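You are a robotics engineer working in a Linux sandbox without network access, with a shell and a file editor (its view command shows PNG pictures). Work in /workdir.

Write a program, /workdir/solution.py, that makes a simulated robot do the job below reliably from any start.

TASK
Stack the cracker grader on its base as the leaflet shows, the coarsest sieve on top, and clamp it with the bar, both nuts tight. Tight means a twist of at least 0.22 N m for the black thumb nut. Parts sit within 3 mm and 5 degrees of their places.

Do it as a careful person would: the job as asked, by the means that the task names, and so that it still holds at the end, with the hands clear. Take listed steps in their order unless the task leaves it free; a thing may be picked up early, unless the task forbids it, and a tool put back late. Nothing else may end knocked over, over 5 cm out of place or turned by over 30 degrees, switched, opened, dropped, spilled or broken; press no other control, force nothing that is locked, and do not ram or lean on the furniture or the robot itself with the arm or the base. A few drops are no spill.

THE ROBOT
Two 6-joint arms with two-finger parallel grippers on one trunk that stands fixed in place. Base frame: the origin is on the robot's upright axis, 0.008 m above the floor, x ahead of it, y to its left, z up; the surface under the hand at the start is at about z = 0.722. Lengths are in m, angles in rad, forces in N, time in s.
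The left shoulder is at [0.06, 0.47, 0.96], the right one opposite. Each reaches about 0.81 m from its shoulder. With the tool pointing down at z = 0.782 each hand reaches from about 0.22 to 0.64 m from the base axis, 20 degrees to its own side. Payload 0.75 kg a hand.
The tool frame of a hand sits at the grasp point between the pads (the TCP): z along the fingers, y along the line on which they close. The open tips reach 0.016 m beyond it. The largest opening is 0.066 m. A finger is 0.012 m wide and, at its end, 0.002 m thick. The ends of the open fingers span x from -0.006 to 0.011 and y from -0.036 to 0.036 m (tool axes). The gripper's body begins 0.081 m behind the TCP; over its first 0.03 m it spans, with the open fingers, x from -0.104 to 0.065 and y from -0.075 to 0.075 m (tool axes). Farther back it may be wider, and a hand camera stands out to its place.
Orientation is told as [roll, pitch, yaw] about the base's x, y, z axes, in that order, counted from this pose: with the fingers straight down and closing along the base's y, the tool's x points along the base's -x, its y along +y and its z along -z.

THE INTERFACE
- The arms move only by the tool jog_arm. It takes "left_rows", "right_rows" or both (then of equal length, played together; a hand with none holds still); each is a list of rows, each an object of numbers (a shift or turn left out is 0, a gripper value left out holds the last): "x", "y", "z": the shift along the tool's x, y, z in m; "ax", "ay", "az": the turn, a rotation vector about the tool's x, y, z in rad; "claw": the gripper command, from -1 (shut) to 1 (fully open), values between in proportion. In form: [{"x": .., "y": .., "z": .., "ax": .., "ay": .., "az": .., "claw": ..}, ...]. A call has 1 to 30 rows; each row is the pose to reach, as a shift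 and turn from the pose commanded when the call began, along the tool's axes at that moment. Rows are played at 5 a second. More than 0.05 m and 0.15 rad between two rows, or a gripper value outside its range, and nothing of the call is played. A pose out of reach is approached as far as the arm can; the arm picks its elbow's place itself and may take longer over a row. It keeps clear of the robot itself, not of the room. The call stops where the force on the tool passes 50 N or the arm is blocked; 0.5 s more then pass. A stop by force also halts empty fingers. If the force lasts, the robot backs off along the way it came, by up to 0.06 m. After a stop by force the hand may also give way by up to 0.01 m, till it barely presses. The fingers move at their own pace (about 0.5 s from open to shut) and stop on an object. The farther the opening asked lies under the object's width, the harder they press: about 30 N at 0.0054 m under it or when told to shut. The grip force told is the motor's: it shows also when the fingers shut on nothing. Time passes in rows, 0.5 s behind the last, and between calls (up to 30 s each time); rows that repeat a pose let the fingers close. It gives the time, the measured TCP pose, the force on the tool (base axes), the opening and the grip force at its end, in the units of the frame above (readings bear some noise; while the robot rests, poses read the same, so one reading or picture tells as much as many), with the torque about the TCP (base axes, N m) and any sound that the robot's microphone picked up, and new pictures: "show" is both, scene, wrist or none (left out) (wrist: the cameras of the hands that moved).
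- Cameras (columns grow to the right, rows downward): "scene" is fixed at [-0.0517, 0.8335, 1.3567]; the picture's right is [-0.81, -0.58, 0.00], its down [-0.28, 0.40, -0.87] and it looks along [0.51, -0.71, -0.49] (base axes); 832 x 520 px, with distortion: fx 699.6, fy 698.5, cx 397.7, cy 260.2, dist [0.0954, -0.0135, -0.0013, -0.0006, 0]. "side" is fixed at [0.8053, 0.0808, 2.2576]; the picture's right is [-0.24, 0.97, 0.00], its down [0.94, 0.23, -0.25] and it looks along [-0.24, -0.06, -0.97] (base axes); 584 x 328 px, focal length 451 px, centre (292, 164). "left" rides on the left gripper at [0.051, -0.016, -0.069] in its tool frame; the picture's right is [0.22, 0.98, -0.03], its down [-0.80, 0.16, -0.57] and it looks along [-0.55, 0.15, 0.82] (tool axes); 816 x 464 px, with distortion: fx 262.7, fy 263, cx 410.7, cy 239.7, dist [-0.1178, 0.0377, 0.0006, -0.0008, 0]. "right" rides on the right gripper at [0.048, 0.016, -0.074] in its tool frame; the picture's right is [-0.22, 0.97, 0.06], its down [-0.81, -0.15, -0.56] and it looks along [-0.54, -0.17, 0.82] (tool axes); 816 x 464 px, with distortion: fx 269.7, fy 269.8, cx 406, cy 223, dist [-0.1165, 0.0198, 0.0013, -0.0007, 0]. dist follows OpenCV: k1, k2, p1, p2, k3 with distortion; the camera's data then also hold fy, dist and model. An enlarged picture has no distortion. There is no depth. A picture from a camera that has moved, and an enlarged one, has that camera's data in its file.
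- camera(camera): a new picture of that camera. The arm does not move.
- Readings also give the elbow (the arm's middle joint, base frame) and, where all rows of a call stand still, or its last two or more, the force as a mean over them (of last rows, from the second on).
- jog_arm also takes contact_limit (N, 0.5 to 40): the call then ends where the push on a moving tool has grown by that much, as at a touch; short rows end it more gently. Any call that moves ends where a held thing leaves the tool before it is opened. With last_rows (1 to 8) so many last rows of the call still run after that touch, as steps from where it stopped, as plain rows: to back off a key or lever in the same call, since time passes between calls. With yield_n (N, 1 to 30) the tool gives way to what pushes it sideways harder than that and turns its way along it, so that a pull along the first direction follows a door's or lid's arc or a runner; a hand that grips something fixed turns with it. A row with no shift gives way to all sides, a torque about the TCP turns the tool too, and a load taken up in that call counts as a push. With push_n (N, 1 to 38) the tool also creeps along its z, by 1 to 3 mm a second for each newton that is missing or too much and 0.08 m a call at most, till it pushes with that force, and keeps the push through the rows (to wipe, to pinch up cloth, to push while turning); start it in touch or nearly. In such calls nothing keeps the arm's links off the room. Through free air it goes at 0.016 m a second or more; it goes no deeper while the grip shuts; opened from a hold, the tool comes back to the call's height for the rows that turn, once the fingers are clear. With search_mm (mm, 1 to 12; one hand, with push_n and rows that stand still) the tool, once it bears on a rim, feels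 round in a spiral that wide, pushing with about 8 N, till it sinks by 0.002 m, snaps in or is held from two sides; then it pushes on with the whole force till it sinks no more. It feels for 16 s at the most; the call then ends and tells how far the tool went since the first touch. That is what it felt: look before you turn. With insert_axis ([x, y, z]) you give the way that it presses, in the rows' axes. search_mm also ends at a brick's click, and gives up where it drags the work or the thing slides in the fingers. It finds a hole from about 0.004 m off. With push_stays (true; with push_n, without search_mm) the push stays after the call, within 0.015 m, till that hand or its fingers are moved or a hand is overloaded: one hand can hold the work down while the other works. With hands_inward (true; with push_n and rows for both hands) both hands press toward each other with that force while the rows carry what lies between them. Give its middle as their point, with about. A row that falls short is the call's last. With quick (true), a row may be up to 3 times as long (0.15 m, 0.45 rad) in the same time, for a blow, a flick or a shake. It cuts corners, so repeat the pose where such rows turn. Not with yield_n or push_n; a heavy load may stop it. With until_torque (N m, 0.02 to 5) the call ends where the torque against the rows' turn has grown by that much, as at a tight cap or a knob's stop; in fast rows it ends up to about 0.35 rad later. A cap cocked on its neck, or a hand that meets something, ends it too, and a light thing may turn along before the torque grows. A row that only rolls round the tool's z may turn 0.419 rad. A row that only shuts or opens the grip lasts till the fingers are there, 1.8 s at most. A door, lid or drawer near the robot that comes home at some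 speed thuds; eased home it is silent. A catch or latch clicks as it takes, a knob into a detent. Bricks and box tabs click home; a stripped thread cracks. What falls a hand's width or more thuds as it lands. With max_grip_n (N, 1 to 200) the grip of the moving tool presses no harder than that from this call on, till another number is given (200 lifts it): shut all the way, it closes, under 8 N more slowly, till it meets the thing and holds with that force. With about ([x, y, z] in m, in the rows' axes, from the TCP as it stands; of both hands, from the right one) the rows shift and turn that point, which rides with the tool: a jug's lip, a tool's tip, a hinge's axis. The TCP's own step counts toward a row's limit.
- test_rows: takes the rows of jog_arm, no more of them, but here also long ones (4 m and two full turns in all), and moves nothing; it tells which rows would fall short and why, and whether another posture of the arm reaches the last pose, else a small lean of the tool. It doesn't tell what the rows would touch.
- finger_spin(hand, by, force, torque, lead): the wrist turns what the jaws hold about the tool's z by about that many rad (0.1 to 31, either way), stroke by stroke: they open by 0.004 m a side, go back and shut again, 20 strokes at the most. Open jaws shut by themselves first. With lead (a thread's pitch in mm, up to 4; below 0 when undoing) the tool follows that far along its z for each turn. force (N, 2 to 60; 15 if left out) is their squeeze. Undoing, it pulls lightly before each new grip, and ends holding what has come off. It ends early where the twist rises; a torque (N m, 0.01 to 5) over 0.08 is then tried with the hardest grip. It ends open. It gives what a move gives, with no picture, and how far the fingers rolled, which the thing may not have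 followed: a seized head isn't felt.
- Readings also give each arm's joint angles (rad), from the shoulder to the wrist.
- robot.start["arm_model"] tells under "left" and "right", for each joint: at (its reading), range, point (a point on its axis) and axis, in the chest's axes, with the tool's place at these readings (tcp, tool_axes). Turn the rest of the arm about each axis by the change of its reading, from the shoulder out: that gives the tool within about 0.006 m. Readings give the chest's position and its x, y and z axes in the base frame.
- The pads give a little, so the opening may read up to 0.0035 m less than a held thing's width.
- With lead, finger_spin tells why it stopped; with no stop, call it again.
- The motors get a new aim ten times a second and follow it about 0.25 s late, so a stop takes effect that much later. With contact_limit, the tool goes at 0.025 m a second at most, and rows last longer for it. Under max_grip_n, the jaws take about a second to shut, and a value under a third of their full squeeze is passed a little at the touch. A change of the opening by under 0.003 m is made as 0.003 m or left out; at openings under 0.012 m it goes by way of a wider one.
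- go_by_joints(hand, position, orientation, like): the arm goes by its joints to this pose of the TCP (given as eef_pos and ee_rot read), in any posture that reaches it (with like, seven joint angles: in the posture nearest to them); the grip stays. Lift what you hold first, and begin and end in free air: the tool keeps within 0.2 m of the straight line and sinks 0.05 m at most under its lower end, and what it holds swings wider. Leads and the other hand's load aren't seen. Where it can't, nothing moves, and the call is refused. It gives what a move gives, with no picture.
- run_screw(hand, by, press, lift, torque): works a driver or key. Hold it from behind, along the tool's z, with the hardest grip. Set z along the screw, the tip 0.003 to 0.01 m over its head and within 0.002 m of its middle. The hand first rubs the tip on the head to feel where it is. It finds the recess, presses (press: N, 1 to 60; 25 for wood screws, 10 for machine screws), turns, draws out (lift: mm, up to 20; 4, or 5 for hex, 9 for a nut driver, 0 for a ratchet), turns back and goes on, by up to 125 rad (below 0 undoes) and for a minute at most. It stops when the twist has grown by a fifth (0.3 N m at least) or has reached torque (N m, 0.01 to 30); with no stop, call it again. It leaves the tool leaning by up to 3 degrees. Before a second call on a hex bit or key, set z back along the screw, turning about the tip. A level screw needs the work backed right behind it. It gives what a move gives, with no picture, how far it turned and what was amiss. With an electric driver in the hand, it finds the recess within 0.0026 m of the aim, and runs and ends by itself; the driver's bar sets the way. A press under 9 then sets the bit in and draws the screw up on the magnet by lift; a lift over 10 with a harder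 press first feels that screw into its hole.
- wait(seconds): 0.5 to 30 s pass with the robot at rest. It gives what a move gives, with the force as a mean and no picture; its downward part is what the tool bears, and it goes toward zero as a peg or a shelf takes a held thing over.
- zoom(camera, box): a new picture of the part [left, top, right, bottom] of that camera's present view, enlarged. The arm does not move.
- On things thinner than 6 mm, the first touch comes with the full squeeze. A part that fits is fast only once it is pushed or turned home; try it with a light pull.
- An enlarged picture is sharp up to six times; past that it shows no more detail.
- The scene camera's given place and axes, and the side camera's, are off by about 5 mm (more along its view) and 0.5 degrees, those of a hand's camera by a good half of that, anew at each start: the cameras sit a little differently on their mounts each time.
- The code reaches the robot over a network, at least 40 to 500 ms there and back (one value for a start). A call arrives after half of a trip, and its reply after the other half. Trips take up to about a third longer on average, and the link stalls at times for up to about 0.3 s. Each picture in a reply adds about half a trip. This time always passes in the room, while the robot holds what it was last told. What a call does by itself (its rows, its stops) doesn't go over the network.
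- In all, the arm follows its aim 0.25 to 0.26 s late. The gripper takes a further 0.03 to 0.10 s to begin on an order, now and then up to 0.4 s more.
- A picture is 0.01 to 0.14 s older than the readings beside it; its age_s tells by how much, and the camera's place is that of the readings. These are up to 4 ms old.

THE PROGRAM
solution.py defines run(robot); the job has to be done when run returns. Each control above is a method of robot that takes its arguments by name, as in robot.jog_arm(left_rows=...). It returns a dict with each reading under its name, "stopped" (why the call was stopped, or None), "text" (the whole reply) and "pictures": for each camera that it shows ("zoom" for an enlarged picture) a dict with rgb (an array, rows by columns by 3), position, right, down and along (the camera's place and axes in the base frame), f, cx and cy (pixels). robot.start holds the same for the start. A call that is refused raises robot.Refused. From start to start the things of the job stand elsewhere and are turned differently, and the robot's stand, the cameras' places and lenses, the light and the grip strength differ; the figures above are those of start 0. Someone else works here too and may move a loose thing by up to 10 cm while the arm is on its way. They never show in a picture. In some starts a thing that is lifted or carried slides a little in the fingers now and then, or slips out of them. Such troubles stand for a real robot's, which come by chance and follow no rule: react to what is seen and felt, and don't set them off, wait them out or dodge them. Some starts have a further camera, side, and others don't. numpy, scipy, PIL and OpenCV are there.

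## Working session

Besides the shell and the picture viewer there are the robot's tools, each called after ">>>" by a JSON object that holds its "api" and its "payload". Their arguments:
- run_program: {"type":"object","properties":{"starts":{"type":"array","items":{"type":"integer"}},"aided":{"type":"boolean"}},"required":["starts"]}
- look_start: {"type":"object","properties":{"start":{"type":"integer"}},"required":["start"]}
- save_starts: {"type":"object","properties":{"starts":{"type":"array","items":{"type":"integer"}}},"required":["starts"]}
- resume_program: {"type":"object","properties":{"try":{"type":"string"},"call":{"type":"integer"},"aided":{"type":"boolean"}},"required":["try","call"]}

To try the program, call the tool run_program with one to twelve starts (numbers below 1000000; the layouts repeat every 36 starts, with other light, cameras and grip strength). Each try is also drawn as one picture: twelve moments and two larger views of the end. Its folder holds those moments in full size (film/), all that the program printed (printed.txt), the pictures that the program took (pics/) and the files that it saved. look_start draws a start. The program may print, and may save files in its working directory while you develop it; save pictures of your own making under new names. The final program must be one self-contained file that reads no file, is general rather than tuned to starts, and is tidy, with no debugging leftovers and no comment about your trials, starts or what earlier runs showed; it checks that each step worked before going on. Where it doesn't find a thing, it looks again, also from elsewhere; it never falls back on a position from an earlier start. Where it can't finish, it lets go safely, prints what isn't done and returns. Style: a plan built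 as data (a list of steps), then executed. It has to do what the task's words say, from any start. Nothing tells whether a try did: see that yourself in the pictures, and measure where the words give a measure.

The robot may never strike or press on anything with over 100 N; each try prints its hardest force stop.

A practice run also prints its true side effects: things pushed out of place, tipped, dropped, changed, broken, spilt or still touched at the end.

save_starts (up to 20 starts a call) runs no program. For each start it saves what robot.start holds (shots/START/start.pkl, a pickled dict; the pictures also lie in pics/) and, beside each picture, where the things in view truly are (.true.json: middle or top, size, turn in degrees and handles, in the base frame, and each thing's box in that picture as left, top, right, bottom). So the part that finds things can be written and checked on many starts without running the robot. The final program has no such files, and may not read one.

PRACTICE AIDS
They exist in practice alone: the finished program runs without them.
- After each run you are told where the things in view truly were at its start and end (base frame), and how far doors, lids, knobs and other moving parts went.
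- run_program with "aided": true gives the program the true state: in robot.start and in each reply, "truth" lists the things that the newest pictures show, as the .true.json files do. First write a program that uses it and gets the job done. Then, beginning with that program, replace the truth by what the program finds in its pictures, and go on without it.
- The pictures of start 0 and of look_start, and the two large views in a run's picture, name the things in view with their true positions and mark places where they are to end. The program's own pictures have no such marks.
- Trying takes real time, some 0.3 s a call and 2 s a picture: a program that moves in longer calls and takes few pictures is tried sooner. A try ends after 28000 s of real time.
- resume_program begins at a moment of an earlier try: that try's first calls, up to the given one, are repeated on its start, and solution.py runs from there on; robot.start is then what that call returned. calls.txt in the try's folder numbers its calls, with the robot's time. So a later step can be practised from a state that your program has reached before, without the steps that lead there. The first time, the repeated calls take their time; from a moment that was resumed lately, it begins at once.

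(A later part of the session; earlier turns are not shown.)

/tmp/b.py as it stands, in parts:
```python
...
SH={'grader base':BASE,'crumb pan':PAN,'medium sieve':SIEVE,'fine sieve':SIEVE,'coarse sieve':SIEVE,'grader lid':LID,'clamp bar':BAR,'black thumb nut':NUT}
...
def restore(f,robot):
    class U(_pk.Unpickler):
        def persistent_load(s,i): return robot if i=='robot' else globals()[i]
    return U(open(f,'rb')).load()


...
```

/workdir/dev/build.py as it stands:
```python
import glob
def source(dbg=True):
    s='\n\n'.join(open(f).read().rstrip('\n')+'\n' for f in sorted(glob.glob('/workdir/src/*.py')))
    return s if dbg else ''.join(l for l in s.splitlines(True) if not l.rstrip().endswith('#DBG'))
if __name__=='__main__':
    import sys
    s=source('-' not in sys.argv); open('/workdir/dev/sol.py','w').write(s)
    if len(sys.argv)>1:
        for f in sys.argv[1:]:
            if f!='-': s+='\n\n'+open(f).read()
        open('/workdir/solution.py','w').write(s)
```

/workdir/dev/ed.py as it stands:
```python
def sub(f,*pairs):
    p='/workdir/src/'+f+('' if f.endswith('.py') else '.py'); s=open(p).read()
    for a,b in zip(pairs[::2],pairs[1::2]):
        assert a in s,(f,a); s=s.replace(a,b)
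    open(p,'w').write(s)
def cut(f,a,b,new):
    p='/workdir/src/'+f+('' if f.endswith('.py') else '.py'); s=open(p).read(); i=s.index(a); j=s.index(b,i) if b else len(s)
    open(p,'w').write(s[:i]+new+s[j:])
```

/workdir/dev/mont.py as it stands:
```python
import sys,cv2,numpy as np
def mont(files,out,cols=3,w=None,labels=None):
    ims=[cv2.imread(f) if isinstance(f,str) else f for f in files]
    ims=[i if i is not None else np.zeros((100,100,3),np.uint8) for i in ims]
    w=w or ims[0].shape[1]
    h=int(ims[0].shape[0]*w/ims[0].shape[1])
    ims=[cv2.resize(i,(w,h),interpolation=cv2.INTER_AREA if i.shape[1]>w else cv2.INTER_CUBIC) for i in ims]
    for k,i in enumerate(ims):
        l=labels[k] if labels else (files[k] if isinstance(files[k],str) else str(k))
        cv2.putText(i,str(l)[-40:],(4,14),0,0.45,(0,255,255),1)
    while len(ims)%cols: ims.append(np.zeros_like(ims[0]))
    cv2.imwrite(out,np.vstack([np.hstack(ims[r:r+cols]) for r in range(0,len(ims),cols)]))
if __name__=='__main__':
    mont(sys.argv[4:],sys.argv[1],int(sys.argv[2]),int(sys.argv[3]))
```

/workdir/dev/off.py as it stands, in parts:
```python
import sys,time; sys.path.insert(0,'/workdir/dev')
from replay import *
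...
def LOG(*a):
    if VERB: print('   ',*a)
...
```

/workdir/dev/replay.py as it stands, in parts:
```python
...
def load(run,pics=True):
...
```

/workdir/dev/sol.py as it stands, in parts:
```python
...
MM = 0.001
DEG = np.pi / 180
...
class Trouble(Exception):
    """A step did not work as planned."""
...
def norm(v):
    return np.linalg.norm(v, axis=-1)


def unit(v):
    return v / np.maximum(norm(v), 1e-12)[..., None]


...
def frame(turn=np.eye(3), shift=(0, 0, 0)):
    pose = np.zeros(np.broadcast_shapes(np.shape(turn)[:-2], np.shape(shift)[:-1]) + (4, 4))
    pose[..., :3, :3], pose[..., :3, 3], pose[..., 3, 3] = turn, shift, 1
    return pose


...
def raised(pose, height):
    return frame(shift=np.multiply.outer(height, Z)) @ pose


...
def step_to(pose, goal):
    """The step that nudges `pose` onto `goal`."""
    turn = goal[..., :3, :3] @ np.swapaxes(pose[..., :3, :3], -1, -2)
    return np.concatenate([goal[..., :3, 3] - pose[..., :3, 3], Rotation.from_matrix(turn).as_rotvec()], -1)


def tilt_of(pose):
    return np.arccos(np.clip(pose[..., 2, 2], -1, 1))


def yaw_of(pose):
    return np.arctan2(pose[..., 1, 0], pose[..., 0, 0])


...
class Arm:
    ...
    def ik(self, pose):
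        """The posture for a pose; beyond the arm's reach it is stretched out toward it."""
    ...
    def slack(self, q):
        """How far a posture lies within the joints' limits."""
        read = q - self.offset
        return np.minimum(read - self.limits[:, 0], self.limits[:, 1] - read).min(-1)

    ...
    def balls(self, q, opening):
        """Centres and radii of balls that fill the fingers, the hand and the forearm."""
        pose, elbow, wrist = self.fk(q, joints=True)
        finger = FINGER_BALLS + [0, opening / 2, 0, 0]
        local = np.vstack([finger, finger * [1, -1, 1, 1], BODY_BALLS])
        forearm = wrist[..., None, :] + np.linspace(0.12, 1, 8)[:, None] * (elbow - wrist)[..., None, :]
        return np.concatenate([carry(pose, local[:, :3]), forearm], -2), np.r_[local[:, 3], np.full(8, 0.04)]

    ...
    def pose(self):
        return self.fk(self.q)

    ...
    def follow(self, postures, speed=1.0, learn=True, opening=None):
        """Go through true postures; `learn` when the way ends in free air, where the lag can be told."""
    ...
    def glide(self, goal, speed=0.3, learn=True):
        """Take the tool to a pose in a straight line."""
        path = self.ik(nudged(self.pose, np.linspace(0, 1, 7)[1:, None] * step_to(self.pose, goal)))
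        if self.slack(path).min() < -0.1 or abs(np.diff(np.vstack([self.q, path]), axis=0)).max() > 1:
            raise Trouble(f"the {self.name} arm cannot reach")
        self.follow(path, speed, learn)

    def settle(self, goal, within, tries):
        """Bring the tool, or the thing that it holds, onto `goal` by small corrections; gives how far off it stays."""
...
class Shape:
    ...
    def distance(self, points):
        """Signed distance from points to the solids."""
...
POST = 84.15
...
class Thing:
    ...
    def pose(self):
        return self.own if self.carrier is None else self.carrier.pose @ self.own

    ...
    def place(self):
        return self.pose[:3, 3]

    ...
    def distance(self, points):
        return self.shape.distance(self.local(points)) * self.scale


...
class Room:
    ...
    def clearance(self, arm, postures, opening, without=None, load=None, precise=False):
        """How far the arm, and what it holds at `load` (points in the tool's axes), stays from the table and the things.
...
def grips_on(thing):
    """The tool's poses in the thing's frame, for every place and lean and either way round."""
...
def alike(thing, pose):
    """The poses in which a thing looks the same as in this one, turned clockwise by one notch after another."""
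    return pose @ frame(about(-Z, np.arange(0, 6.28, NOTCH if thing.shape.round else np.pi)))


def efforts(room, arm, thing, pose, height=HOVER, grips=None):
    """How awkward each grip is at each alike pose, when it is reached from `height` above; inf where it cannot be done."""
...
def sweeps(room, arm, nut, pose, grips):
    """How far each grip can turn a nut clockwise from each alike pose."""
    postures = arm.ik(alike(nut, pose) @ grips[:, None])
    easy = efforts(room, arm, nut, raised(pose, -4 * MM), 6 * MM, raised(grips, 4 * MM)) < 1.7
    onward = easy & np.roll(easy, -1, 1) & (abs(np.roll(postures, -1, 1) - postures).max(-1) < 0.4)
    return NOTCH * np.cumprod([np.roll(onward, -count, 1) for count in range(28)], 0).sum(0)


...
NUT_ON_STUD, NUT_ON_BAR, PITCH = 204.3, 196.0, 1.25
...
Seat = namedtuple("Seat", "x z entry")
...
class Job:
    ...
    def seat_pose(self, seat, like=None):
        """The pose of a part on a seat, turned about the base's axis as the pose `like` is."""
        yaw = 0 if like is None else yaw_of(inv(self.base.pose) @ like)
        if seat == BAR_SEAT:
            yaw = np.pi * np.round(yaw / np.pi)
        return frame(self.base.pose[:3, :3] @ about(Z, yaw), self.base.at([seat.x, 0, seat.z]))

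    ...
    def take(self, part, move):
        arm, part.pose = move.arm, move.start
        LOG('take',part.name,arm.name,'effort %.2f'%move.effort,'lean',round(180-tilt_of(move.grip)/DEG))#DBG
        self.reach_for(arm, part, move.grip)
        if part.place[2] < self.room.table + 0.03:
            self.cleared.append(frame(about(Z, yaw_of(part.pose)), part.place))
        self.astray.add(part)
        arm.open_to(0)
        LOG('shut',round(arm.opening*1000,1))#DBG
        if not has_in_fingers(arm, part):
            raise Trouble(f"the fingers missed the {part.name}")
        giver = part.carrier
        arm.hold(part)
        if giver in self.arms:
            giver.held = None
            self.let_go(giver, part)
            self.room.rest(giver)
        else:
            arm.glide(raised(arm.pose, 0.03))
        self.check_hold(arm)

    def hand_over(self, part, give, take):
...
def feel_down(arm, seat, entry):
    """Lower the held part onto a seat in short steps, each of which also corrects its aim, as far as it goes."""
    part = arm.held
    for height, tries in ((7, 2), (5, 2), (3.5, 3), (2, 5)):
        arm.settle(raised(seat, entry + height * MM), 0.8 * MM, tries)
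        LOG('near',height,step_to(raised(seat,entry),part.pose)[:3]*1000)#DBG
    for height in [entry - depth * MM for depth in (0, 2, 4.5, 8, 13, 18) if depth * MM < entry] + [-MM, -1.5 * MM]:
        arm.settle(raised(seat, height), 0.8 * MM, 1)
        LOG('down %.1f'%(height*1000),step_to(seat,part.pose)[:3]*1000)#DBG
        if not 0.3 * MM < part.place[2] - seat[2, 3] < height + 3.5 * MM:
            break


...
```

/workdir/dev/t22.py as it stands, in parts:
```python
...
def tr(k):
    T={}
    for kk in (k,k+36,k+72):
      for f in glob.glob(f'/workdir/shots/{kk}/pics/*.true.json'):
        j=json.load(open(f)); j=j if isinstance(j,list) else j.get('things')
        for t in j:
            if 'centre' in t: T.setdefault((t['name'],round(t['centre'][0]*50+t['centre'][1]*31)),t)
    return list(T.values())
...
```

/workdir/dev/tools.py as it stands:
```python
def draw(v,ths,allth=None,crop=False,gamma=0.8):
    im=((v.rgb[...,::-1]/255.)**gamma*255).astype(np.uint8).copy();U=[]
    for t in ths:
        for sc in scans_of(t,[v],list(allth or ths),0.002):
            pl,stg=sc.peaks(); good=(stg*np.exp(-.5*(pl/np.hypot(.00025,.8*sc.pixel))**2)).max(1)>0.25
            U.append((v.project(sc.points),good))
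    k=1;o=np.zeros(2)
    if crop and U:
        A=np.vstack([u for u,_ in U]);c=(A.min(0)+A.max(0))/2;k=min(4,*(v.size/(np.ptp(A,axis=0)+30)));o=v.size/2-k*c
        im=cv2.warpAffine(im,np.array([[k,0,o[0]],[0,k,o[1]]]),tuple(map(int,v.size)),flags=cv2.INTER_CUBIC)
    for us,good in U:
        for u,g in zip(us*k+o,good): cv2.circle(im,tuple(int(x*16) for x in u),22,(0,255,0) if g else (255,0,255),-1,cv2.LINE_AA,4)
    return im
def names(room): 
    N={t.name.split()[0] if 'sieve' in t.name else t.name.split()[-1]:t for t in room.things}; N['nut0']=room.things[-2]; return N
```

```bash
cd /workdir && cat > /tmp/e1.py <<'EOF'
import sys; sys.path.insert(0,'/workdir/dev')
from ed import *
cut('k_job','    for height in [entry - depth * MM for depth','',
'''    heights = [part.place[2] - seat[2, 3]]
    while heights[-1] > 0.3 * MM and (len(heights) < 4 or heights[-4] - heights[-1] > 1.2 * MM):
        step = 5 * MM if heights[-1] < entry - 3 * MM else 2 * MM
        arm.settle(raised(seat, max(heights[-1] - step, -1.2 * MM)), 0.8 * MM, 1)
        heights.append(part.place[2] - seat[2, 3])
        LOG('down',step_to(seat,part.pose)[:3]*1000)#DBG
''')
sub('b_arm','''        if self.slack(path).min() < -0.1 or abs(np.diff(np.vstack([self.q, path]), axis=0)).max() > 1:
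            raise Trouble(f"the {self.name} arm cannot reach")
        self.follow(path, speed, learn)
''','''        jump = abs(np.diff(np.vstack([self.q, path]), axis=0)).max()
        if self.slack(path).min() < min(self.slack(self.q), 0) - 0.1 or jump > 1:
            raise Trouble(f"the {self.name} arm cannot reach")
        self.follow(path, speed, learn)

    def back_off(self):
        """Draw the tool away upward, or more along its own axis where the arm is too stretched for that."""
        goals = frame(shift=0.03 * unit(np.linspace(Z, -self.pose[:3, 2], 4))) @ self.pose
        self.glide(goals[np.minimum(self.slack(self.ik(goals)), 0).argmax()])
''')
sub('k_job','''* MM)
        arm.glide(raised(arm.pose, 0.03))
''','''* MM)
        arm.back_off()
''','''< 0.02:
                arm.glide(raised(arm.pose, 0.03))''','''< 0.02:
                arm.back_off()''')
EOF
python3 /tmp/e1.py; cat > dev/t24.py <<'EOF'
from off import *
job=restore('/workdir/runs/025_start215/step11.pkl',None)
print(job.base.place,yaw_of(job.base.pose)/DEG,job.base.scale)
nut=job.nuts[0]
for a in job.arms: print(a.name,a.offset,a.limits.T,a.upper,a.fore,a.hand)
for x in(POST,-POST):
    seat=Seat(x,NUT_ON_STUD,1.7); goal=job.seat_pose(seat); print(goal[:3,3])
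    for arm in job.arms:
        g=grips_on(nut); tools=alike(nut,goal)@g[:,None]
        for h in (0,.01,.022):
            q=arm.ik(raised(tools,h)); s=arm.slack(q)
            print(arm.name,h,' '.join('%d:%d'%(round(180-tilt_of(g[i])/DEG),(s[i]>0).sum()) for i in range(len(g)) if (s[i]>0).any()))
        e=efforts(job.room,arm,nut,goal,.022); sw=sweeps(job.room,arm,nut,goal,g)
        print('  eff',np.isfinite(e).sum(1),'sweep',np.round(sw.max(1)/DEG))
        i,j=np.unravel_index(s.argmax(),s.shape); print('  best',q[i,j],s[i,j])
EOF
cd dev && python3 t24.py
```

```text
[0.43 0.06 0.74] 90.9979496027531 0.9921007720749166
left [ 0.02 -0.01  0.01 -0.05  0.    0.03] [[-2.95 -1.6   0.38 -2.95  0.3  -2.95]
 [ 2.95  1.4   2.81  2.95  2.1   2.95]] 0.30584834477237244 0.30001541627056433 0.1998200440396308
right [ 0.   -0.01 -0.    0.02 -0.03 -0.01] [[-2.95 -1.6   0.38 -2.95  0.3  -2.95]
 [ 2.95  1.4   2.81  2.95  2.1   2.95]] 0.30584996321726116 0.30000634993279723 0.19971374514539555
[0.43 0.14 0.94]
left 0 52:20 52:20 45:22 45:22 38:25 38:24 30:27 30:25 22:32 22:28 15:34 15:34 8:34 8:34 0:34 0:34 8:34 8:34 15:34 15:34 22:28 22:32 30:25 30:27 38:24 38:25 45:22 45:22 52:20 52:20
left 0.01 52:20 52:20 45:23 45:22 38:25 38:23 30:26 30:25 22:31 22:27 15:34 15:34 8:34 8:34 0:34 0:34 8:34 8:34 15:34 15:34 22:27 22:31 30:25 30:26 38:23 38:25 45:22 45:23 52:20 52:20
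left 0.022 52:20 52:19 45:23 45:23 38:24 38:23 30:26 30:24 22:29 22:26 15:34 15:34 8:34 8:34 0:34 0:34 8:34 8:34 15:34 15:34 22:26 22:29 30:24 30:26 38:23 38:24 45:23 45:23 52:19 52:20
  eff [19 19 21 21 24 23 26 24 29 26 34 34 34 34 34 34 34 34 34 34 26 29 24 26 23 24 21 21 19 19] sweep [ 90.  90. 100. 100. 110. 100. 260. 120. 280. 130. 280. 280. 280. 280. 280. 280. 280. 280. 280. 280. 130. 280. 120. 260. 100. 110. 100. 100.  90.  90.]
  best [-0.53  0.52  1.3  -0.53  1.17 -1.77] 0.8646274549304124
right 0 52:7 52:6 45:4 45:4 45:4 45:4 52:6 52:7
right 0.01 52:7 52:6 45:4 45:4 45:4 45:4 52:6 52:7
right 0.022 52:6 52:6 45:3 45:3 45:3 45:3 52:6 52:6
  eff [6 4 3 3 0 0 0 0 0 0 0 0 0 0 0 0 0 0 0 0 0 0 0 0 0 0 3 3 4 6] sweep [20. 20. 30. 10.  0.  0.  0.  0.  0.  0.  0.  0.  0.  0.  0.  0.  0.  0.  0.  0.  0.  0.  0.  0.  0.  0. 10. 30. 20. 20.]
  best [ 0.97  0.97  0.7   0.38  0.6  -0.48] 0.3157924388903762
[ 0.43 -0.03  0.94]
left 0 52:12 52:12 45:14 45:14 38:12 38:12 30:12 30:10 22:8 22:8 15:2 15:2 22:8 22:8 30:10 30:12 38:12 38:12 45:14 45:14 52:12 52:12
left 0.01 52:12 52:12 45:14 45:14 38:12 38:10 30:11 30:10 22:8 22:7 22:7 22:8 30:10 30:11 38:10 38:12 45:14 45:14 52:12 52:12
left 0.022 52:13 52:12 45:13 45:14 38:12 38:10 30:10 30:9 22:8 22:6 22:6 22:8 30:9 30:10 38:10 38:12 45:14 45:13 52:12 52:13
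  eff [12  9 13 14 12 10 10  9  8  6  0  0  0  0  0  0  0  0  0  0  6  8  9 10 10 12 14 13  9 12] sweep [ 50.  50.  50.  50. 110.  40. 100.  40.  70.  30.   0.   0.   0.   0.   0.   0.   0.   0.   0.   0.  30.  70.  40. 100.  40. 110.  50.  50.  50.  50.]
  best [-0.77  0.77  1.   -0.69  0.89  1.1 ] 0.5913622915790431
right 0 52:14 52:14 45:17 45:16 38:17 38:16 30:17 30:16 22:15 22:15 15:15 15:14 8:11 8:11 8:11 8:11 15:14 15:15 22:15 22:15 30:16 30:17 38:16 38:17 45:16 45:17 52:14 52:14
right 0.01 52:15 52:14 45:17 45:16 38:17 38:16 30:16 30:15 22:15 22:14 15:13 15:14 8:8 8:9 8:9 8:8 15:14 15:13 22:14 22:15 30:15 30:16 38:16 38:17 45:16 45:17 52:14 52:15
right 0.022 52:16 52:16 45:17 45:16 38:16 38:15 30:15 30:14 22:15 22:14 15:13 15:12 8:3 8:7 8:7 8:3 15:12 15:13 22:14 22:15 30:14 30:15 38:15 38:16 45:16 45:17 52:16 52:16
  eff [14 14 17 16 16 15 15 14 15 14 13 12  3  7  0  0  7  3 12 13 14 15 14 15 15 16 16 17 14 14] sweep [ 60.  60.  70.  70. 160.  70. 150.  70. 140.  60. 130.  60.  80.  40.   0.   0.  40.  80.  60. 130.  60. 140.  70. 150.  70. 160.  70.  70.  60.  60.]
  best [0.7  0.68 1.11 0.6  0.99 2.02] 0.7141683441789269
```

```bash
cd /workdir && dev/sm 025 130 12
```

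```text
== 025_start113 696 1509.5 s real time 2494
Trouble at 'set the pan on the base': the pan is not where it was
 368 624 relay? direct inf best 0.39 [0.34 0. 0.73]
 424 716 wrench left sweep 170 lean 8 left 45.3
 445 762 wrench left sweep 280 lean 0 left 42.1
 520 1039 tightened 0.44 gap 0.21 left -0.1 T(452 214 928 y33 t0) T(487 141 832 y-65 t0 s0.968)
 524 1048 relay? direct inf best 1.08 [0.34 0. 0.73]
 590 1156 wrench left sweep 80 lean 29 left 45.4
 612 1200 wrench left sweep 110 lean 37 left 42.4
 694 1498 tightened 0.45 gap -0.47 left 0.6 T(519 66 928 y115 t0) T(483 139 832 y-64 t0 s0.968)
  end T(483 139 832 y-64 t0 s0.968) p(-0.3 0.1|0 0) m(-0.7 -0.2|-1 0) f(-0.4 -0.7|0 -1) c(-0.0 -0.8|0 -1) l(-0.4 -1.1|0 -2) b(-0.1 -0.4|0 -1)
== 025_start195 771 1904.6 s real time 2814
 103 235 relay? direct inf best 2.43 [0.4 -0.05 0.83]
Trouble at 'set the second sieve on the first': the medium sieve is not where it was
Trouble at 'lay the bar over the studs': the bar does not go onto its place
Trouble at 'start the first nut': the nut is not where it was
 549 1132 wrench left sweep 130 lean 38 left 43.0
 567 1174 wrench left sweep 120 lean 30 left 39.8
 643 1471 tightened 0.49 gap 0.10 left 0.4 T(587 210 940 y-120 t0) T(499 195 834 y10 t0 s1.061)
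 673 1542 wrench left sweep 80 lean 46 left 42.5
 691 1589 wrench left sweep 280 lean 0 left 39.3
 769 1892 tightened 0.44 gap -0.12 left -1.0 T(411 180 940 y-127 t0) T(499 195 834 y10 t0 s1.061)
  end T(499 195 834 y10 t0 s1.061) p(0.3 0.8|0 1) f(0.2 0.6|0 1) m(-0.1 0.3|0 0) c(-0.6 0.1|0 0) l(-0.6 0.2|-1 1) b(0.1 -0.0|0 0)
== 025_start215 682 1428.1 s real time 2305
 370 582 relay? direct inf best inf [0.43 0.14 0.94]
Trouble at 'start the first nut': no hand can bring the nut to its place
 387 624 relay? direct inf best inf [0.43 0.14 0.94]
Trouble at 'start the first nut': no hand can bring the nut to its place
 404 664 relay? direct inf best 3.28 [0.43 0.1 0.93]
 473 783 wrench left sweep 170 lean 9 left 33.3
 495 835 wrench left sweep 280 lean 1 left 30.1
 560 1056 tightened 0.41 gap 0.18 left -0.6 T(424 138 933 y155 t0) T(425 54 834 y-90 t0 s0.995)
 593 1110 wrench right sweep 90 lean 16 left 33.9
Trouble at 'start the second nut': the right arm cannot reach
 620 1178 wrench right sweep 130 lean 30 left 32.3
 680 1416 tightened 0.42 gap -0.77 left 1.7 T(425 -30 933 y-125 t0) T(424 54 834 y-90 t0 s0.995)
  end T(424 54 834 y-90 t0 s0.995) p(-0.1 0.0|0 0) f(-0.1 1.0|0 1) m(-0.4 1.1|0 1) c(-0.7 0.5|0 0) l(-0.4 0.7|0 1) b(0.2 0.1|1 0)
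== 025_start225 702 1520.5 s real time 2648
Trouble at 'set the pan on the base': the pan is not where it was
 301 507 relay? direct 2.14 best 2.14 [0.48 0.03 0.9 ]
 396 673 relay? direct 2.33 best 1.88 [0.48 0.05 0.91]
 463 791 wrench left sweep 170 lean 23 left 38.2
 481 835 wrench left sweep 280 lean 0 left 34.4
 557 1101 tightened 0.49 gap 0.27 left -2.2 T(466 114 923 y179 t0) T(484 37 830 y103 t0 s0.941)
 604 1173 wrench right sweep 80 lean 31 left 39.4
 621 1215 wrench right sweep 110 lean 38 left 36.3
 699 1506 tightened 0.43 gap 0.04 left 0.3 T(500 -43 923 y-45 t0) T(484 35 830 y102 t0 s0.941)
  end T(484 35 830 y102 t0 s0.941) p(-0.1 -0.2|0 0) m(0.3 -0.4|0 -1) f(0.4 0.1|0 0) c(0.2 0.8|0 1) l(0.2 1.4|0 1) b(-0.8 -0.6|-1 -1)
== 025_start244 727 1801.2 s real time 2810
 60 176 relay? direct inf best 3.14 [0.4 0. 0.83]
 168 368 relay? direct inf best 2.92 [0.4 0. 0.83]
Trouble at 'set the second sieve on the first': the medium sieve is not where it was
 185 416 relay? direct inf best 2.88 [0.4 0. 0.83]
Trouble at 'set the coarse sieve on top': the coarse sieve does not sit right
 372 733 relay? direct 2.53 best 2.53 [0.51 0.14 0.91]
 469 925 wrench left sweep 170 lean 7 left 42.1
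 488 979 wrench left sweep 280 lean 0 left 38.6
 563 1276 tightened 0.43 gap 0.28 left -0.6 T(497 232 927 y79 t0) T(512 151 829 y-79 t0 s0.982)
 567 1287 relay? direct 2.38 best 1.20 [0.37 0. 0.74]
 631 1435 wrench left sweep 80 lean 30 left 43.0
 649 1481 wrench left sweep 90 lean 30 left 42.0
  end T(512 150 829 y-79 t0 s0.982) p(0.4 -0.0|1 0) f(0.4 0.4|0 1) m(0.5 0.0|1 0) c(0.3 -0.5|0 0) l(-0.6 -0.3|-1 0) b(0.4 -1.0|1 -1)
== 025_start256 858 1790.5 s real time 3171
Trouble at 'set the second sieve on the first': the left arm cannot reach
Trouble at 'lay the bar over the studs': the bar does not go onto its place
 552 876 wrench left sweep 40 lean 36 left 44.7
 578 929 wrench left sweep 70 lean 45 left 42.0
Trouble at 'tighten the first nut': the fingers have lost the nut
Trouble at 'tighten the first nut': the nut and the base are not seen where they should be
 677 1243 wrench left sweep 60 lean 46 left 16.4
 738 1405 tightened 0.40 gap 0.03 left 1.8 T(576 24 926 y-148 t0) T(526 -41 829 y-128 t0 s0.975)
 766 1455 wrench right sweep 130 lean 8 left 45.1
 786 1505 wrench right sweep 280 lean 0 left 41.9
 856 1779 tightened 0.42 gap -0.56 left 0.5 T(476 -106 926 y87 t0) T(526 -41 829 y-128 t0 s0.975)
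  end T(526 -41 829 y-128 t0 s0.975) p(-0.1 0.4|0 0) m(0.1 0.3|0 0) f(0.2 -0.1|1 0) c(0.0 -0.8|0 -1) l(0.1 -1.5|0 -2) b(0.5 -1.2|1 -1)
```

```bash
cd /workdir && cat > dev/t24.py <<'EOF'
from off import *
job=restore('/workdir/runs/025_start215/step11.pkl',None)
st=pickle.load(open('/workdir/shots/35/start.pkl','rb')); print(st['arm_model']['left']['range'])
print('table',job.room.table)
for nut in job.nuts:
    print(nut.place)
    for arm in job.arms:
        print(arm.name,norm((nut.place-arm.shoulder)[:2]))
        g=grips_on(nut); tools=alike(nut,nut.pose)@g[:,None]
        for h in (0,.02,.04):
            q=arm.ik(raised(tools,h)); s=arm.slack(q)
            print(' ',h,' '.join('%d:%d'%(round(180-tilt_of(g[i])/DEG),(s[i]>0).sum()) for i in range(len(g)) if (s[i]>0).any()))
        q=arm.ik(tools); s=arm.slack(q)
        for i in range(0,8):
            j=s[i].argmax(); print('   ',round(180-tilt_of(g[i])/DEG),q[i,j],round(s[i,j],3),'gap',round(job.room.clearance(arm,q[i,j],.046,nut,precise=True)*1000,1))
        e=efforts(job.room,arm,nut,nut.pose); print('  eff',np.isfinite(e).sum(1))
EOF
cd dev && python3 t24.py
```

```text
[[-3.05433, 3.05433], [-1.81514, 1.22173], [0.0, 0.0], [0.03491, 3.10669], [-3.05433, 3.05433], [-1.8326, 2.19911], [-3.05433, 3.05433]]
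table 0.735848041387121
[ 0.46 -0.3   0.74]
left 0.8667078862234977
  0 
  0.02 
  0.04 
    52 [-1.28  1.66  0.    0.91  1.28 -1.47] -0.389 gap 24.2
    52 [-1.28  1.67  0.    0.92  1.28  1.67] -0.389 gap 8.1
    45 [-1.26  1.64  0.    0.77  1.3  -1.39] -0.389 gap 23.3
    45 [-1.26  1.65  0.    0.77  1.3   1.74] -0.389 gap 23.1
    38 [-1.23  1.62  0.    0.63  1.33 -1.33] -0.389 gap 18.6
    38 [-1.24  1.62  0.    0.63  1.33  1.81] -0.389 gap 19.3
    30 [-1.21  1.6   0.    0.5   1.37 -1.27] -0.389 gap 14.1
    30 [-1.21  1.6   0.    0.5   1.37  1.87] -0.389 gap 16.0
  eff [0 0 0 0 0 0 0 0 0 0 0 0 0 0 0 0 0 0 0 0 0 0 0 0 0 0 0 0 0 0]
right 0.42995836341524435
  0 52:25 52:27 45:31 45:33 38:32 38:35 30:28 30:31 22:29 22:32 15:33 15:35 8:34 8:34 0:34 0:34 8:34 8:34 15:35 15:33 22:32 22:29 30:31 30:28 38:35 38:32 45:33 45:31 52:27 52:25
  0.02 52:27 52:28 45:31 45:35 38:30 38:34 30:29 30:32 22:31 22:33 15:33 15:35 8:34 8:34 0:34 0:34 8:34 8:34 15:35 15:33 22:33 22:31 30:32 30:29 38:34 38:30 45:35 45:31 52:28 52:27
  0.04 52:28 52:29 45:32 45:35 38:29 38:33 30:29 30:32 22:33 22:35 15:33 15:35 8:34 8:34 0:34 0:34 8:34 8:34 15:35 15:33 22:35 22:33 30:32 30:29 38:33 38:29 45:35 45:32 52:29 52:28
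    52 [ 0.01  0.93  1.69  1.21  1.01 -2.51] 0.454 gap 6.4
    52 [ 0.76  0.85  1.96 -1.76  0.81 -0.42] 0.541 gap -12.2
    45 [ 0.75  0.85  1.74 -1.18  0.86  2.4 ] 0.536 gap 19.5
    45 [0.06 0.84 1.81 1.3  0.8  0.7 ] 0.529 gap 8.7
    38 [ 0.11  0.83  1.7   0.98  0.81 -2.23] 0.546 gap 32.0
    38 [0.1  0.84 1.7  0.99 0.81 0.89] 0.546 gap 29.0
    30 [ 0.16  0.83  1.61  0.73  0.85 -2.11] 0.56 gap 39.8
    30 [0.15 0.84 1.61 0.73 0.85 1.01] 0.551 gap 35.8
  eff [25  0 31 33 29 33 28 31 29 32 33 35 34 34 34 34 34 34 35 33 32 29 31 28 33 29 33 31  0 25]
[0.6  0.01 0.73]
left 0.706064679448441
  0 52:2 52:2 45:4 45:4 38:1 38:2 38:2 38:1 45:4 45:4 52:2 52:2
  0.02 52:4 52:4 45:5 45:6 38:3 38:4 38:4 38:3 45:6 45:5 52:4 52:4
  0.04 52:4 52:4 45:7 45:6 38:5 38:4 38:4 38:5 45:6 45:7 52:4 52:4
    52 [-0.61  1.33  0.78 -1.15  0.38  1.4 ] 0.05 gap -5.3
    52 [-0.61  1.33  0.81 -1.21  0.37 -1.68] 0.052 gap -19.7
    45 [-0.75  1.32  0.72  0.48  0.36 -0.61] 0.059 gap -39.7
    45 [-0.62  1.35  0.69 -0.71  0.47 -2.17] 0.035 gap -18.7
    38 [-0.71  1.38  0.55  0.01  0.56 -0.02] 0.008 gap -26.2
    38 [-0.67  1.37  0.59 -0.23  0.56 -2.78] 0.018 gap -18.7
    30 [-0.71  1.58  0.09  0.01  0.95 -0.01] -0.299 gap -31.4
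    30 [-0.68  1.5   0.25 -0.13  0.88 -2.89] -0.138 gap -22.5
  eff [0 0 0 0 0 0 0 0 0 0 0 0 0 0 0 0 0 0 0 0 0 0 0 0 0 0 0 0 0 0]
right 0.7207668107362581
  0 52:1 52:1 45:1 45:2 45:2 45:1 52:1 52:1
  0.02 52:3 52:2 45:4 45:3 45:3 45:4 52:2 52:3
  0.04 52:4 52:4 45:5 45:4 38:1 38:1 45:4 45:5 52:4 52:4
    52 [ 0.64  1.39  0.66  0.99  0.38 -1.21] 0.0 gap -0.9
    52 [0.64 1.39 0.69 1.05 0.37 1.86] 0.005 gap -19.4
    45 [ 0.74  1.38  0.6  -0.08  0.37  0.1 ] 0.009 gap -7.6
    45 [0.69 1.38 0.63 0.35 0.38 2.69] 0.013 gap 1.5
    38 [ 0.74  1.48  0.33 -0.04  0.68  0.06] -0.095 gap -2.5
    38 [0.7  1.46 0.39 0.17 0.65 2.86] -0.069 gap 16.1
    30 [ 0.84  1.62  0.   -0.41  1.19  0.93] -0.38 gap -32.8
    30 [ 0.84  1.62  0.   -0.41  1.18 -2.21] -0.38 gap -36.2
  eff [0 0 0 0 0 0 0 0 0 0 0 0 0 0 0 0 0 0 0 0 0 0 0 0 0 0 0 0 0 0]
```

```bash
cd /workdir && cat > dev/t24.py <<'EOF'
from off import *
for k in range(5,12):
    job=restore(f'/workdir/runs/025_start215/step{k}.pkl',None)
    nut=job.nuts[1]; o=[]
    for pitch in (0.3,0.15):
      for arm in job.arms:
        arm.limits[4,0]=pitch
        e=efforts(job.room,arm,nut,nut.pose); o.append('%s %d %.1f'%(arm.name,np.isfinite(e).sum(),e.min()))
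    print(k,o)
arm=job.arms[1]; g=grips_on(nut); tools=alike(nut,nut.pose)@g[:,None]; q=arm.ik(tools); s=arm.slack(q)
for i,j in zip(*np.nonzero(s>-.02)):
    c,r=arm.balls(q[i,j],.046); o=[]
    for t in job.things+job.room.obstacles:
        if t is not nut:
            d=t.distance(c)-r
            if d.min()<.015: o.append('%s#%d %.0f'%(t.name,d.argmin(),d.min()*1000))
    print(i,round(180-tilt_of(g[i])/DEG),q[i,j],'%.3f'%s[i,j],'floor %.0f'%((c[:,2]-r-job.room.table)[r>.008].min()*1000),o)
EOF
cd dev && python3 t24.py
```

```text
5 ['left 2 1.4', 'right 0 inf', 'left 2 1.4', 'right 0 inf']
6 ['left 0 inf', 'right 0 inf', 'left 0 inf', 'right 0 inf']
7 ['left 0 inf', 'right 0 inf', 'left 0 inf', 'right 0 inf']
8 ['left 0 inf', 'right 0 inf', 'left 0 inf', 'right 0 inf']
9 ['left 0 inf', 'right 0 inf', 'left 0 inf', 'right 0 inf']
10 ['left 0 inf', 'right 0 inf', 'left 0 inf', 'right 0 inf']
11 ['left 0 inf', 'right 0 inf', 'left 0 inf', 'right 0 inf']
0 52 [ 0.64  1.39  0.66  0.99  0.38 -1.21] 0.000 floor 7 ['base#49 6']
0 52 [ 0.69  1.35  0.74  0.8   0.2  -0.9 ] 0.037 floor 7 ['base#49 6']
0 52 [ 0.74  1.34  0.76 -0.26  0.13  0.29] 0.012 floor 7 ['base#52 -9', 'fine sieve#40 7', 'pan#49 3']
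0 52 [ 0.79  1.36  0.72 -0.92  0.27  1.07] 0.027 floor 7 ['base#52 -19', 'medium sieve#40 14', 'fine sieve#49 0', 'pan#49 -5', 'bar#58 14']
1 52 [0.64 1.39 0.69 1.05 0.37 1.86] 0.005 floor -11 ['base#32 0']
1 52 [0.69 1.35 0.77 0.9  0.19 2.13] 0.041 floor -11 ['base#32 0']
1 52 [ 0.74  1.34  0.79 -0.33  0.1  -2.79] -0.013 floor -11 ['base#30 0', 'fine sieve#41 6', 'pan#32 2']
1 52 [ 0.79  1.36  0.75 -1.01  0.25 -1.98] 0.031 floor -11 ['base#55 -9', 'fine sieve#41 -0', 'pan#32 -7']
1 52 [ 0.84  1.41  0.64 -1.04  0.45 -1.83] -0.018 floor -11 ['base#55 -35', 'lid#58 13', 'coarse sieve#58 5', 'medium sieve#57 3', 'fine sieve#32 -1', 'pan#32 -10', 'bar#59 1']
2 45 [ 0.7   1.39  0.58  0.32  0.41 -0.42] -0.000 floor 20 ['base#52 9']
2 45 [ 0.74  1.38  0.6  -0.08  0.37  0.1 ] 0.009 floor 20 ['base#52 -8', 'fine sieve#49 6', 'pan#49 5']
2 45 [ 0.78  1.4   0.56 -0.43  0.45  0.58] -0.012 floor 20 ['base#52 -16', 'medium sieve#40 15', 'fine sieve#49 1', 'pan#49 -0', 'bar#58 2']
3 45 [0.69 1.38 0.63 0.35 0.38 2.69] 0.013 floor 9 ['base#30 10']
3 45 [ 0.78  1.39  0.61 -0.47  0.42 -2.52] 0.002 floor 9 ['base#55 -10', 'medium sieve#41 14', 'fine sieve#32 -1', 'pan#32 -3', 'bar#58 3']
26 45 [0.69 1.38 0.63 0.35 0.38 2.69] 0.013 floor 9 ['base#30 10']
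26 45 [ 0.78  1.39  0.61 -0.47  0.42 -2.52] 0.002 floor 9 ['base#55 -10', 'medium sieve#41 14', 'fine sieve#32 -1', 'pan#32 -3', 'bar#58 3']
27 45 [ 0.7   1.39  0.58  0.32  0.41 -0.42] -0.000 floor 20 ['base#52 9']
27 45 [ 0.74  1.38  0.6  -0.08  0.37  0.1 ] 0.009 floor 20 ['base#52 -8', 'fine sieve#49 6', 'pan#49 5']
27 45 [ 0.78  1.4   0.56 -0.43  0.45  0.58] -0.012 floor 20 ['base#52 -16', 'medium sieve#40 15', 'fine sieve#49 1', 'pan#49 -0', 'bar#58 2']
28 52 [0.64 1.39 0.69 1.05 0.37 1.86] 0.005 floor -11 ['base#32 0']
28 52 [0.69 1.35 0.77 0.9  0.19 2.13] 0.041 floor -11 ['base#32 0']
28 52 [ 0.74  1.34  0.79 -0.33  0.1  -2.79] -0.013 floor -11 ['base#30 0', 'fine sieve#41 6', 'pan#32 2']
28 52 [ 0.79  1.36  0.75 -1.01  0.25 -1.98] 0.031 floor -11 ['base#55 -9', 'fine sieve#41 -0', 'pan#32 -7']
28 52 [ 0.84  1.41  0.64 -1.04  0.45 -1.83] -0.018 floor -11 ['base#55 -35', 'lid#58 13', 'coarse sieve#58 5', 'medium sieve#57 3', 'fine sieve#32 -1', 'pan#32 -10', 'bar#59 1']
29 52 [ 0.64  1.39  0.66  0.99  0.38 -1.21] 0.000 floor 7 ['base#49 6']
29 52 [ 0.69  1.35  0.74  0.8   0.2  -0.9 ] 0.037 floor 7 ['base#49 6']
29 52 [ 0.74  1.34  0.76 -0.26  0.13  0.29] 0.012 floor 7 ['base#52 -9', 'fine sieve#40 7', 'pan#49 3']
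29 52 [ 0.79  1.36  0.72 -0.92  0.27  1.07] 0.027 floor 7 ['base#52 -19', 'medium sieve#40 14', 'fine sieve#49 0', 'pan#49 -5', 'bar#58 14']
```

```bash
cd /workdir && dev/lg 025_start215 | grep -E "found|take nut|around nut" | cut -c1-150; cat > dev/t25.py <<'EOF'
from t22 import *
for s in range(36):
    T=tr(s); b=[t for t in T if t['name']=='grader base'][0]; z=b['foot_top_z'][0]
    o=[]
    for t in T:
        if t['name'] in SH and t is not b:
            d=min(norm(np.array(t['centre'][:2])-[.06,y]) for y in(.47,-.47))
            if d>.6: o.append('%s %.2f z%+d'%(t['name'].split()[-1],d,round((t['foot_top_z'][0]-z)*1000)))
    print(s,o)
EOF
cd dev; python3 t25.py | grep -v '\[\]'
```

```text
 50 100 found lid [508.4 503.5 743.5] 0.0 T(511 501 752 y-8 t0)
 50 100 found coarse sieve [423.1 295.5 742.1] 0.0 T(422 293 756 y-52 t0)
 50 100 found medium sieve [334.9 452.5 742.4] 0.0 T(336 452 756 y121 t0)
 50 100 found fine sieve [601.7 -136.2 743.1] 0.0 T(597 -141 756 y-116 t0)
 50 100 found pan [619.4 -349.4 744.7] 0.0 T(614 -356 756 y-179 t0)
 50 100 found bar [398.3 -209.9 741.8] 0.0 T(393 -214 745 y97 t0)
 50 100 found nut [455.6 -301.3 741.9] 0.0 T(449 -306 745 y81 t0)
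 50 100 found nut [596.7 11.1 734.7] 0.0 T(593 6 738 y-117 t0)
 383 617 found nut [597.4 10. 734.2] 0.0 T(593 6 738 y-117 t0)
 400 658 found nut [597.3 9.8 734.8] 0.0 T(593 6 738 y-117 t0)
 404 664 take nut right effort 2.61 lean 45
 410 680 around nut [0.2 0.5 -0.9 -2.1 1.5 -2.3]
 435 721 take nut left effort 0.16 lean 8
 444 741 around nut [0.2 0.4 0.3 -4.6 2.7 -3.2]
 495 835 around nut [-0.4 -0.1 -0.1 4.4 -2. -2.3]
 560 1056 take nut right effort 0.51 lean 15
 569 1074 around nut [0.5 -0.5 0.5 4.4 4.5 1.8]
 620 1178 around nut [0.1 -0.5 -0.3 -3.4 6.6 -1.1]
0 ['sieve 0.62 z+8']
1 ['pan 0.62 z-1']
7 ['sieve 0.60 z+8']
9 ['sieve 0.70 z+9', 'lid 0.66 z+9']
14 ['sieve 0.61 z+8']
15 ['lid 0.62 z+8']
17 ['sieve 0.65 z+7', 'sieve 0.67 z+7']
18 ['pan 0.64 z+9']
19 ['sieve 0.60 z+7']
28 ['sieve 0.65 z+8']
35 ['sieve 0.63 z+8', 'nut 0.71 z+0']
```

```bash
cd /workdir && cat > dev/t24.py <<'EOF'
from off import *
import off
O=[]
for f in sorted(glob.glob('/workdir/runs/0[12]*/step5.pkl')):
    try: j=restore(f,None); O+=[a.offset for a in j.arms]
    except Exception as e: pass
O=np.unique(np.round(O,3),axis=0); print(len(O),O.mean(0)*1000,O.std(0)*1000,O.min(0)*1000,O.max(0)*1000)
for name,L,m in(('old',off.LEANS,.02),('new',np.array([-52.5,-49,-45.5,-42,-37,-30,-22.5,-15,-7.5,0,7.5,15,22.5,30,37,42,45.5,49,52.5])*DEG,.005)):
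  off.LEANS=L
  for k in(5,11):
    job=restore(f'/workdir/runs/025_start215/step{k}.pkl',None)
    nut=job.nuts[1]; o=[]
    for d in (-.04,-.03,-.02,-.01,0,.01):
      for arm in job.arms:
        arm.offset[1]=d; arm.limits[1,1]=1.42-m; arm.limits[4,0]=.3 if m==.02 else .2
        e=efforts(job.room,arm,nut,nut.pose); o.append('%s%d/%.1f'%(arm.name[0],np.isfinite(e).sum(),e.min()))
    print(name,k,*o)
EOF
cd dev && python3 t24.py
```

```text
36 [ 0.28 -0.39 -2.86 -7.36  5.78 10.5 ] [20.25  9.47  6.36 51.48 26.03 40.17] [-30. -21. -11. -79. -33. -52.] [30. 12.  9. 75. 63. 99.]
old 5 l2/1.5 r0/inf l2/1.5 r0/inf l2/1.4 r0/inf l2/1.4 r0/inf l2/1.4 r2/1.8 l2/1.3 r2/1.8
old 11 l0/inf r0/inf l0/inf r0/inf l0/inf r0/inf l0/inf r0/inf l0/inf r2/1.7 l0/inf r2/1.7
new 5 l4/1.5 r2/2.4 l6/1.4 r2/2.4 l6/1.4 r4/1.8 l6/1.4 r6/1.8 l8/1.3 r6/1.8 l8/1.3 r8/1.7
new 11 l0/inf r2/2.4 l0/inf r2/2.4 l0/inf r4/1.7 l0/inf r8/1.6 l2/2.9 r8/1.5 l2/2.9 r10/1.5
```

```bash
cd /workdir/dev && sed -i 's/arm.limits\[4,0\]=.3 if m==.02 else .2/pass/' t24.py && python3 t24.py | tail -2; cat ../src/e_fit.py
```

```text
new 5 l4/1.5 r2/2.4 l6/1.4 r2/2.4 l6/1.4 r4/1.8 l6/1.4 r6/1.8 l8/1.3 r6/1.8 l8/1.3 r8/1.7
new 11 l0/inf r2/2.4 l0/inf r2/2.4 l0/inf r4/1.7 l0/inf r8/1.6 l2/2.9 r8/1.5 l2/2.9 r10/1.5
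# ---------------------------------------------------------------- fitting shapes to pictures

class Scan:
    """A picture's contrast on short lines across the edges of a thing, where it is believed to be.

    `strength[i, j]` is for point i, at `(j - STEPS) * step` across its edge, measured at the thing.
    """
    STEPS = 20

    def __init__(self, view, thing, things, reach):
        self.view, self.thing = view, thing
        eye = view.pose[:3, 3]
        points, directions = thing.edges(eye)
        shown = view.sees(points, things, thing)
        self.points, directions = points[shown], directions[shown]
        self.normals = unit(np.cross(self.points - eye, directions))
        if len(self.points) < 6:
            self.points = self.points[:0]
            return
        pixels = view.project(self.points)
        along = unit(view.project(self.points + 1e-4 * directions) - pixels)
        across = along[:, ::-1] * [1, -1]
        across = across * np.sum(across * (view.project(self.points + 1e-4 * self.normals) - pixels), 1)[:, None] / 1e-4
        self.pixel = 1 / np.median(norm(across))
        self.step = max(reach / self.STEPS, self.pixel / 2)
        blur = max(0.7, 0.7 * self.step / self.pixel)
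        spots = (pixels[:, None] + across[:, None] * self.step * np.arange(-self.STEPS - 1, self.STEPS + 2)[:, None])
        picture = view.blurred(round(blur, 1))
        colours = np.mean([cv2.remap(picture, (spots + 2 * blur * k * along[:, None]).astype(np.float32), None,
                                     cv2.INTER_LINEAR, borderMode=cv2.BORDER_REPLICATE) for k in range(-2, 3)], 0)
        change = norm(colours[:, 2:] - colours[:, :-2]) * np.hypot(blur, 0.9) * self.pixel / self.step
        self.contrast = change / np.sqrt(0.3 + colours[:, 1:-1].mean(2) / 150)
        self.strength = self.contrast ** 2 / (self.contrast ** 2 + 12 * self.contrast + 40)

    def slope(self, origin):
        """How the points move across their edges with a shift, a turn about `origin` and growth from it."""
        arrows = self.points - origin
        return np.c_[self.normals, np.cross(arrows, self.normals), np.sum(arrows * self.normals, 1)]

    def peaks(self):
        """For each point the places of its five sharpest edges, and their strengths."""
        before, here, after = self.contrast[:, :-2], self.contrast[:, 1:-1], self.contrast[:, 2:]
        strength = self.strength[:, 1:-1] * (here >= before) * (here > after)
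        between = np.clip(0.5 * (after - before) / np.maximum(2 * here - before - after, 1e-6), -0.5, 0.5)
        best = np.argsort(-strength, 1)[:, :5]
        return (best + 1 - self.STEPS + np.take_along_axis(between, best, 1)) * self.step, np.take_along_axis(strength, best, 1)


def scans_of(thing, views, things, reach):
    things = things if thing in things else things + [thing]
    return [scan for view in views if len((scan := Scan(view, thing, things, reach)).points)]


def riders_on(carrier, things):
    return [thing for thing in things if thing.carrier is carrier]


def remember(things):
    """Gives a function that puts the things back where they are now believed to be."""
    states = [(thing.own, thing.scale) for thing in things]

    def undo():
        for thing, state in zip(things, states):
            thing.own, thing.scale = state
    return undo


def search(thing, doubt, views, things):
    """Move a thing to the pose, within about twice `doubt`, at which its edges stand out most; gives by how much."""
    random = np.random.default_rng(0)
    doubt = doubt * thing.shape.freedom
    reach = 2.2 * np.hypot(max(doubt[:3]), max(doubt[3:]) * thing.radius) + 1.5 * MM
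    scans = [scan for part in [thing] + riders_on(thing, things) for scan in scans_of(part, views, things, reach)]
    origin = thing.at(Z * thing.shape.face / MM)
    best = np.zeros((1, 7))
    for spread in (1.0, 0.4, 0.16, 0.06):
        tried = best[random.integers(len(best), size=1200)] + spread * random.normal(size=(1200, 7)) * (doubt > 0)
        tried = np.vstack([best, tried])
        score = -0.006 * norm(tried) ** 2
        for scan in scans:
            width = max(0.1 * reach * spread, 0.35 * MM) / scan.step
            table = ndimage.gaussian_filter1d(ndimage.maximum_filter1d(scan.strength, 2 * int(width) + 1), width)
            table = np.pad(table - table.mean(1, keepdims=True), ((0, 0), (1, 1))) / sum(len(s.points) for s in scans)
            column = (tried * doubt) @ scan.slope(origin).T / scan.step + scan.STEPS + 1.5
            score += table[np.arange(len(table)), np.clip(column, 0, table.shape[1] - 1).astype(int)].sum(1)
        best = tried[np.argsort(-score)[:25]]
    change = best[0] * doubt
    place = origin + change[:3] + rot(change[3:6]) @ (thing.place - origin) * (1 + change[6])
    thing.pose, thing.scale = frame(rot(change[3:6]) @ thing.pose[:3, :3], place), thing.scale * (1 + change[6])
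    return score.max()


def refine(doubts, views, things, view_doubt=VIEW_DOUBT, widths=(1.5 * MM, 0.7 * MM, 0.3 * MM)):
    """Fit the poses of some things to the edges in the pictures, allowing for errors in the cameras' poses.

    `doubts` gives for each thing how far it may shift, turn and grow; what rides on it goes along, with some play.
    Gives the share of a thing's visible edges that were found, for the thing and the level shift or turn that they fix worst.
    """
    count = len(doubts)
    doubts = doubts | {rider: doubt_of(0.6 * MM, turn=0.005) * (rider.shape is not NUT)
                       for thing in doubts for rider in riders_on(thing, things)}
    movers = list(doubts)
    spans = np.concatenate([doubts[thing] * thing.shape.freedom for thing in movers] + [view_doubt] * len(views))
    state = np.zeros(len(spans))
    undo = remember(movers)
    originals, views = views, [copy.copy(view) for view in views]
    for width in widths:
        rows = []
        for thing in movers:
            for scan in scans_of(thing, views, things, 4 * width):
                slope = np.zeros((len(scan.points), len(state)))
                for mover in doubts.keys() & {thing, thing.carrier}:
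                    slope[:, 7 * movers.index(mover):][:, :7] = scan.slope(mover.place)
                slope[:, 7 * len(movers) + 6 * views.index(scan.view):][:, :6] = -scan.slope(scan.view.pose[:3, 3])[:, :6]
                rows.append((slope, *scan.peaks(), np.full((len(slope), 1), scan.pixel)))
        if not rows:
            return 0
        normals, places, strength, pixel = map(np.vstack, zip(*rows))
        slope = normals * spans
        places = places + (slope @ state)[:, None]
        for looser in (1.6, 1.3, 1, 1, 1, 1):
            miss = places - (slope @ state)[:, None]
            pull = strength * np.exp(-0.5 * (miss / (looser * np.hypot(width, 0.8 * pixel))) ** 2)
            weight = pull.max(1) / (0.8 * pixel[:, 0] + 0.3 * MM) ** 2
            miss = np.sum(miss * pull ** 2, 1) / (np.sum(pull ** 2, 1) + 1e-12)
            state = state + np.linalg.solve(slope.T @ (slope * weight[:, None]) + np.eye(len(state)),
                                            slope.T @ (weight * miss) - state)
        changes, errors = np.split(state * spans, [7 * len(movers)])
        undo()
        for thing, change in zip(movers[::-1], changes.reshape(-1, 7)[::-1]):
            thing.pose, thing.scale = nudged(thing.pose, change[:6]), thing.scale * (1 + change[6])
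        for view, original, error in zip(views, originals, errors.reshape(-1, 6)):
            view.pose = nudged(original.pose, error)
    DRAW(views,movers,things)#DBG
    found = np.minimum(1, pull.max(1, keepdims=True) / 0.4)
    slopes = [normals[:, 7 * index:][:, :2] for index in range(count)]
    slopes += [normals[:, [7 * index + 5]] / 0.05 for index in range(count) if not movers[index].shape.round]
    return min(linalg.eigvalsh(slope.T @ (slope * found), slope.T @ slope + 0.2 * np.eye(slope.shape[1]))[0] for slope in slopes)


def doubt_of(aside=0.0, up=0.0, tilt=0.0, turn=0.0, size=0.0):
    return np.array([aside, aside, up, tilt, tilt, turn, size])
```

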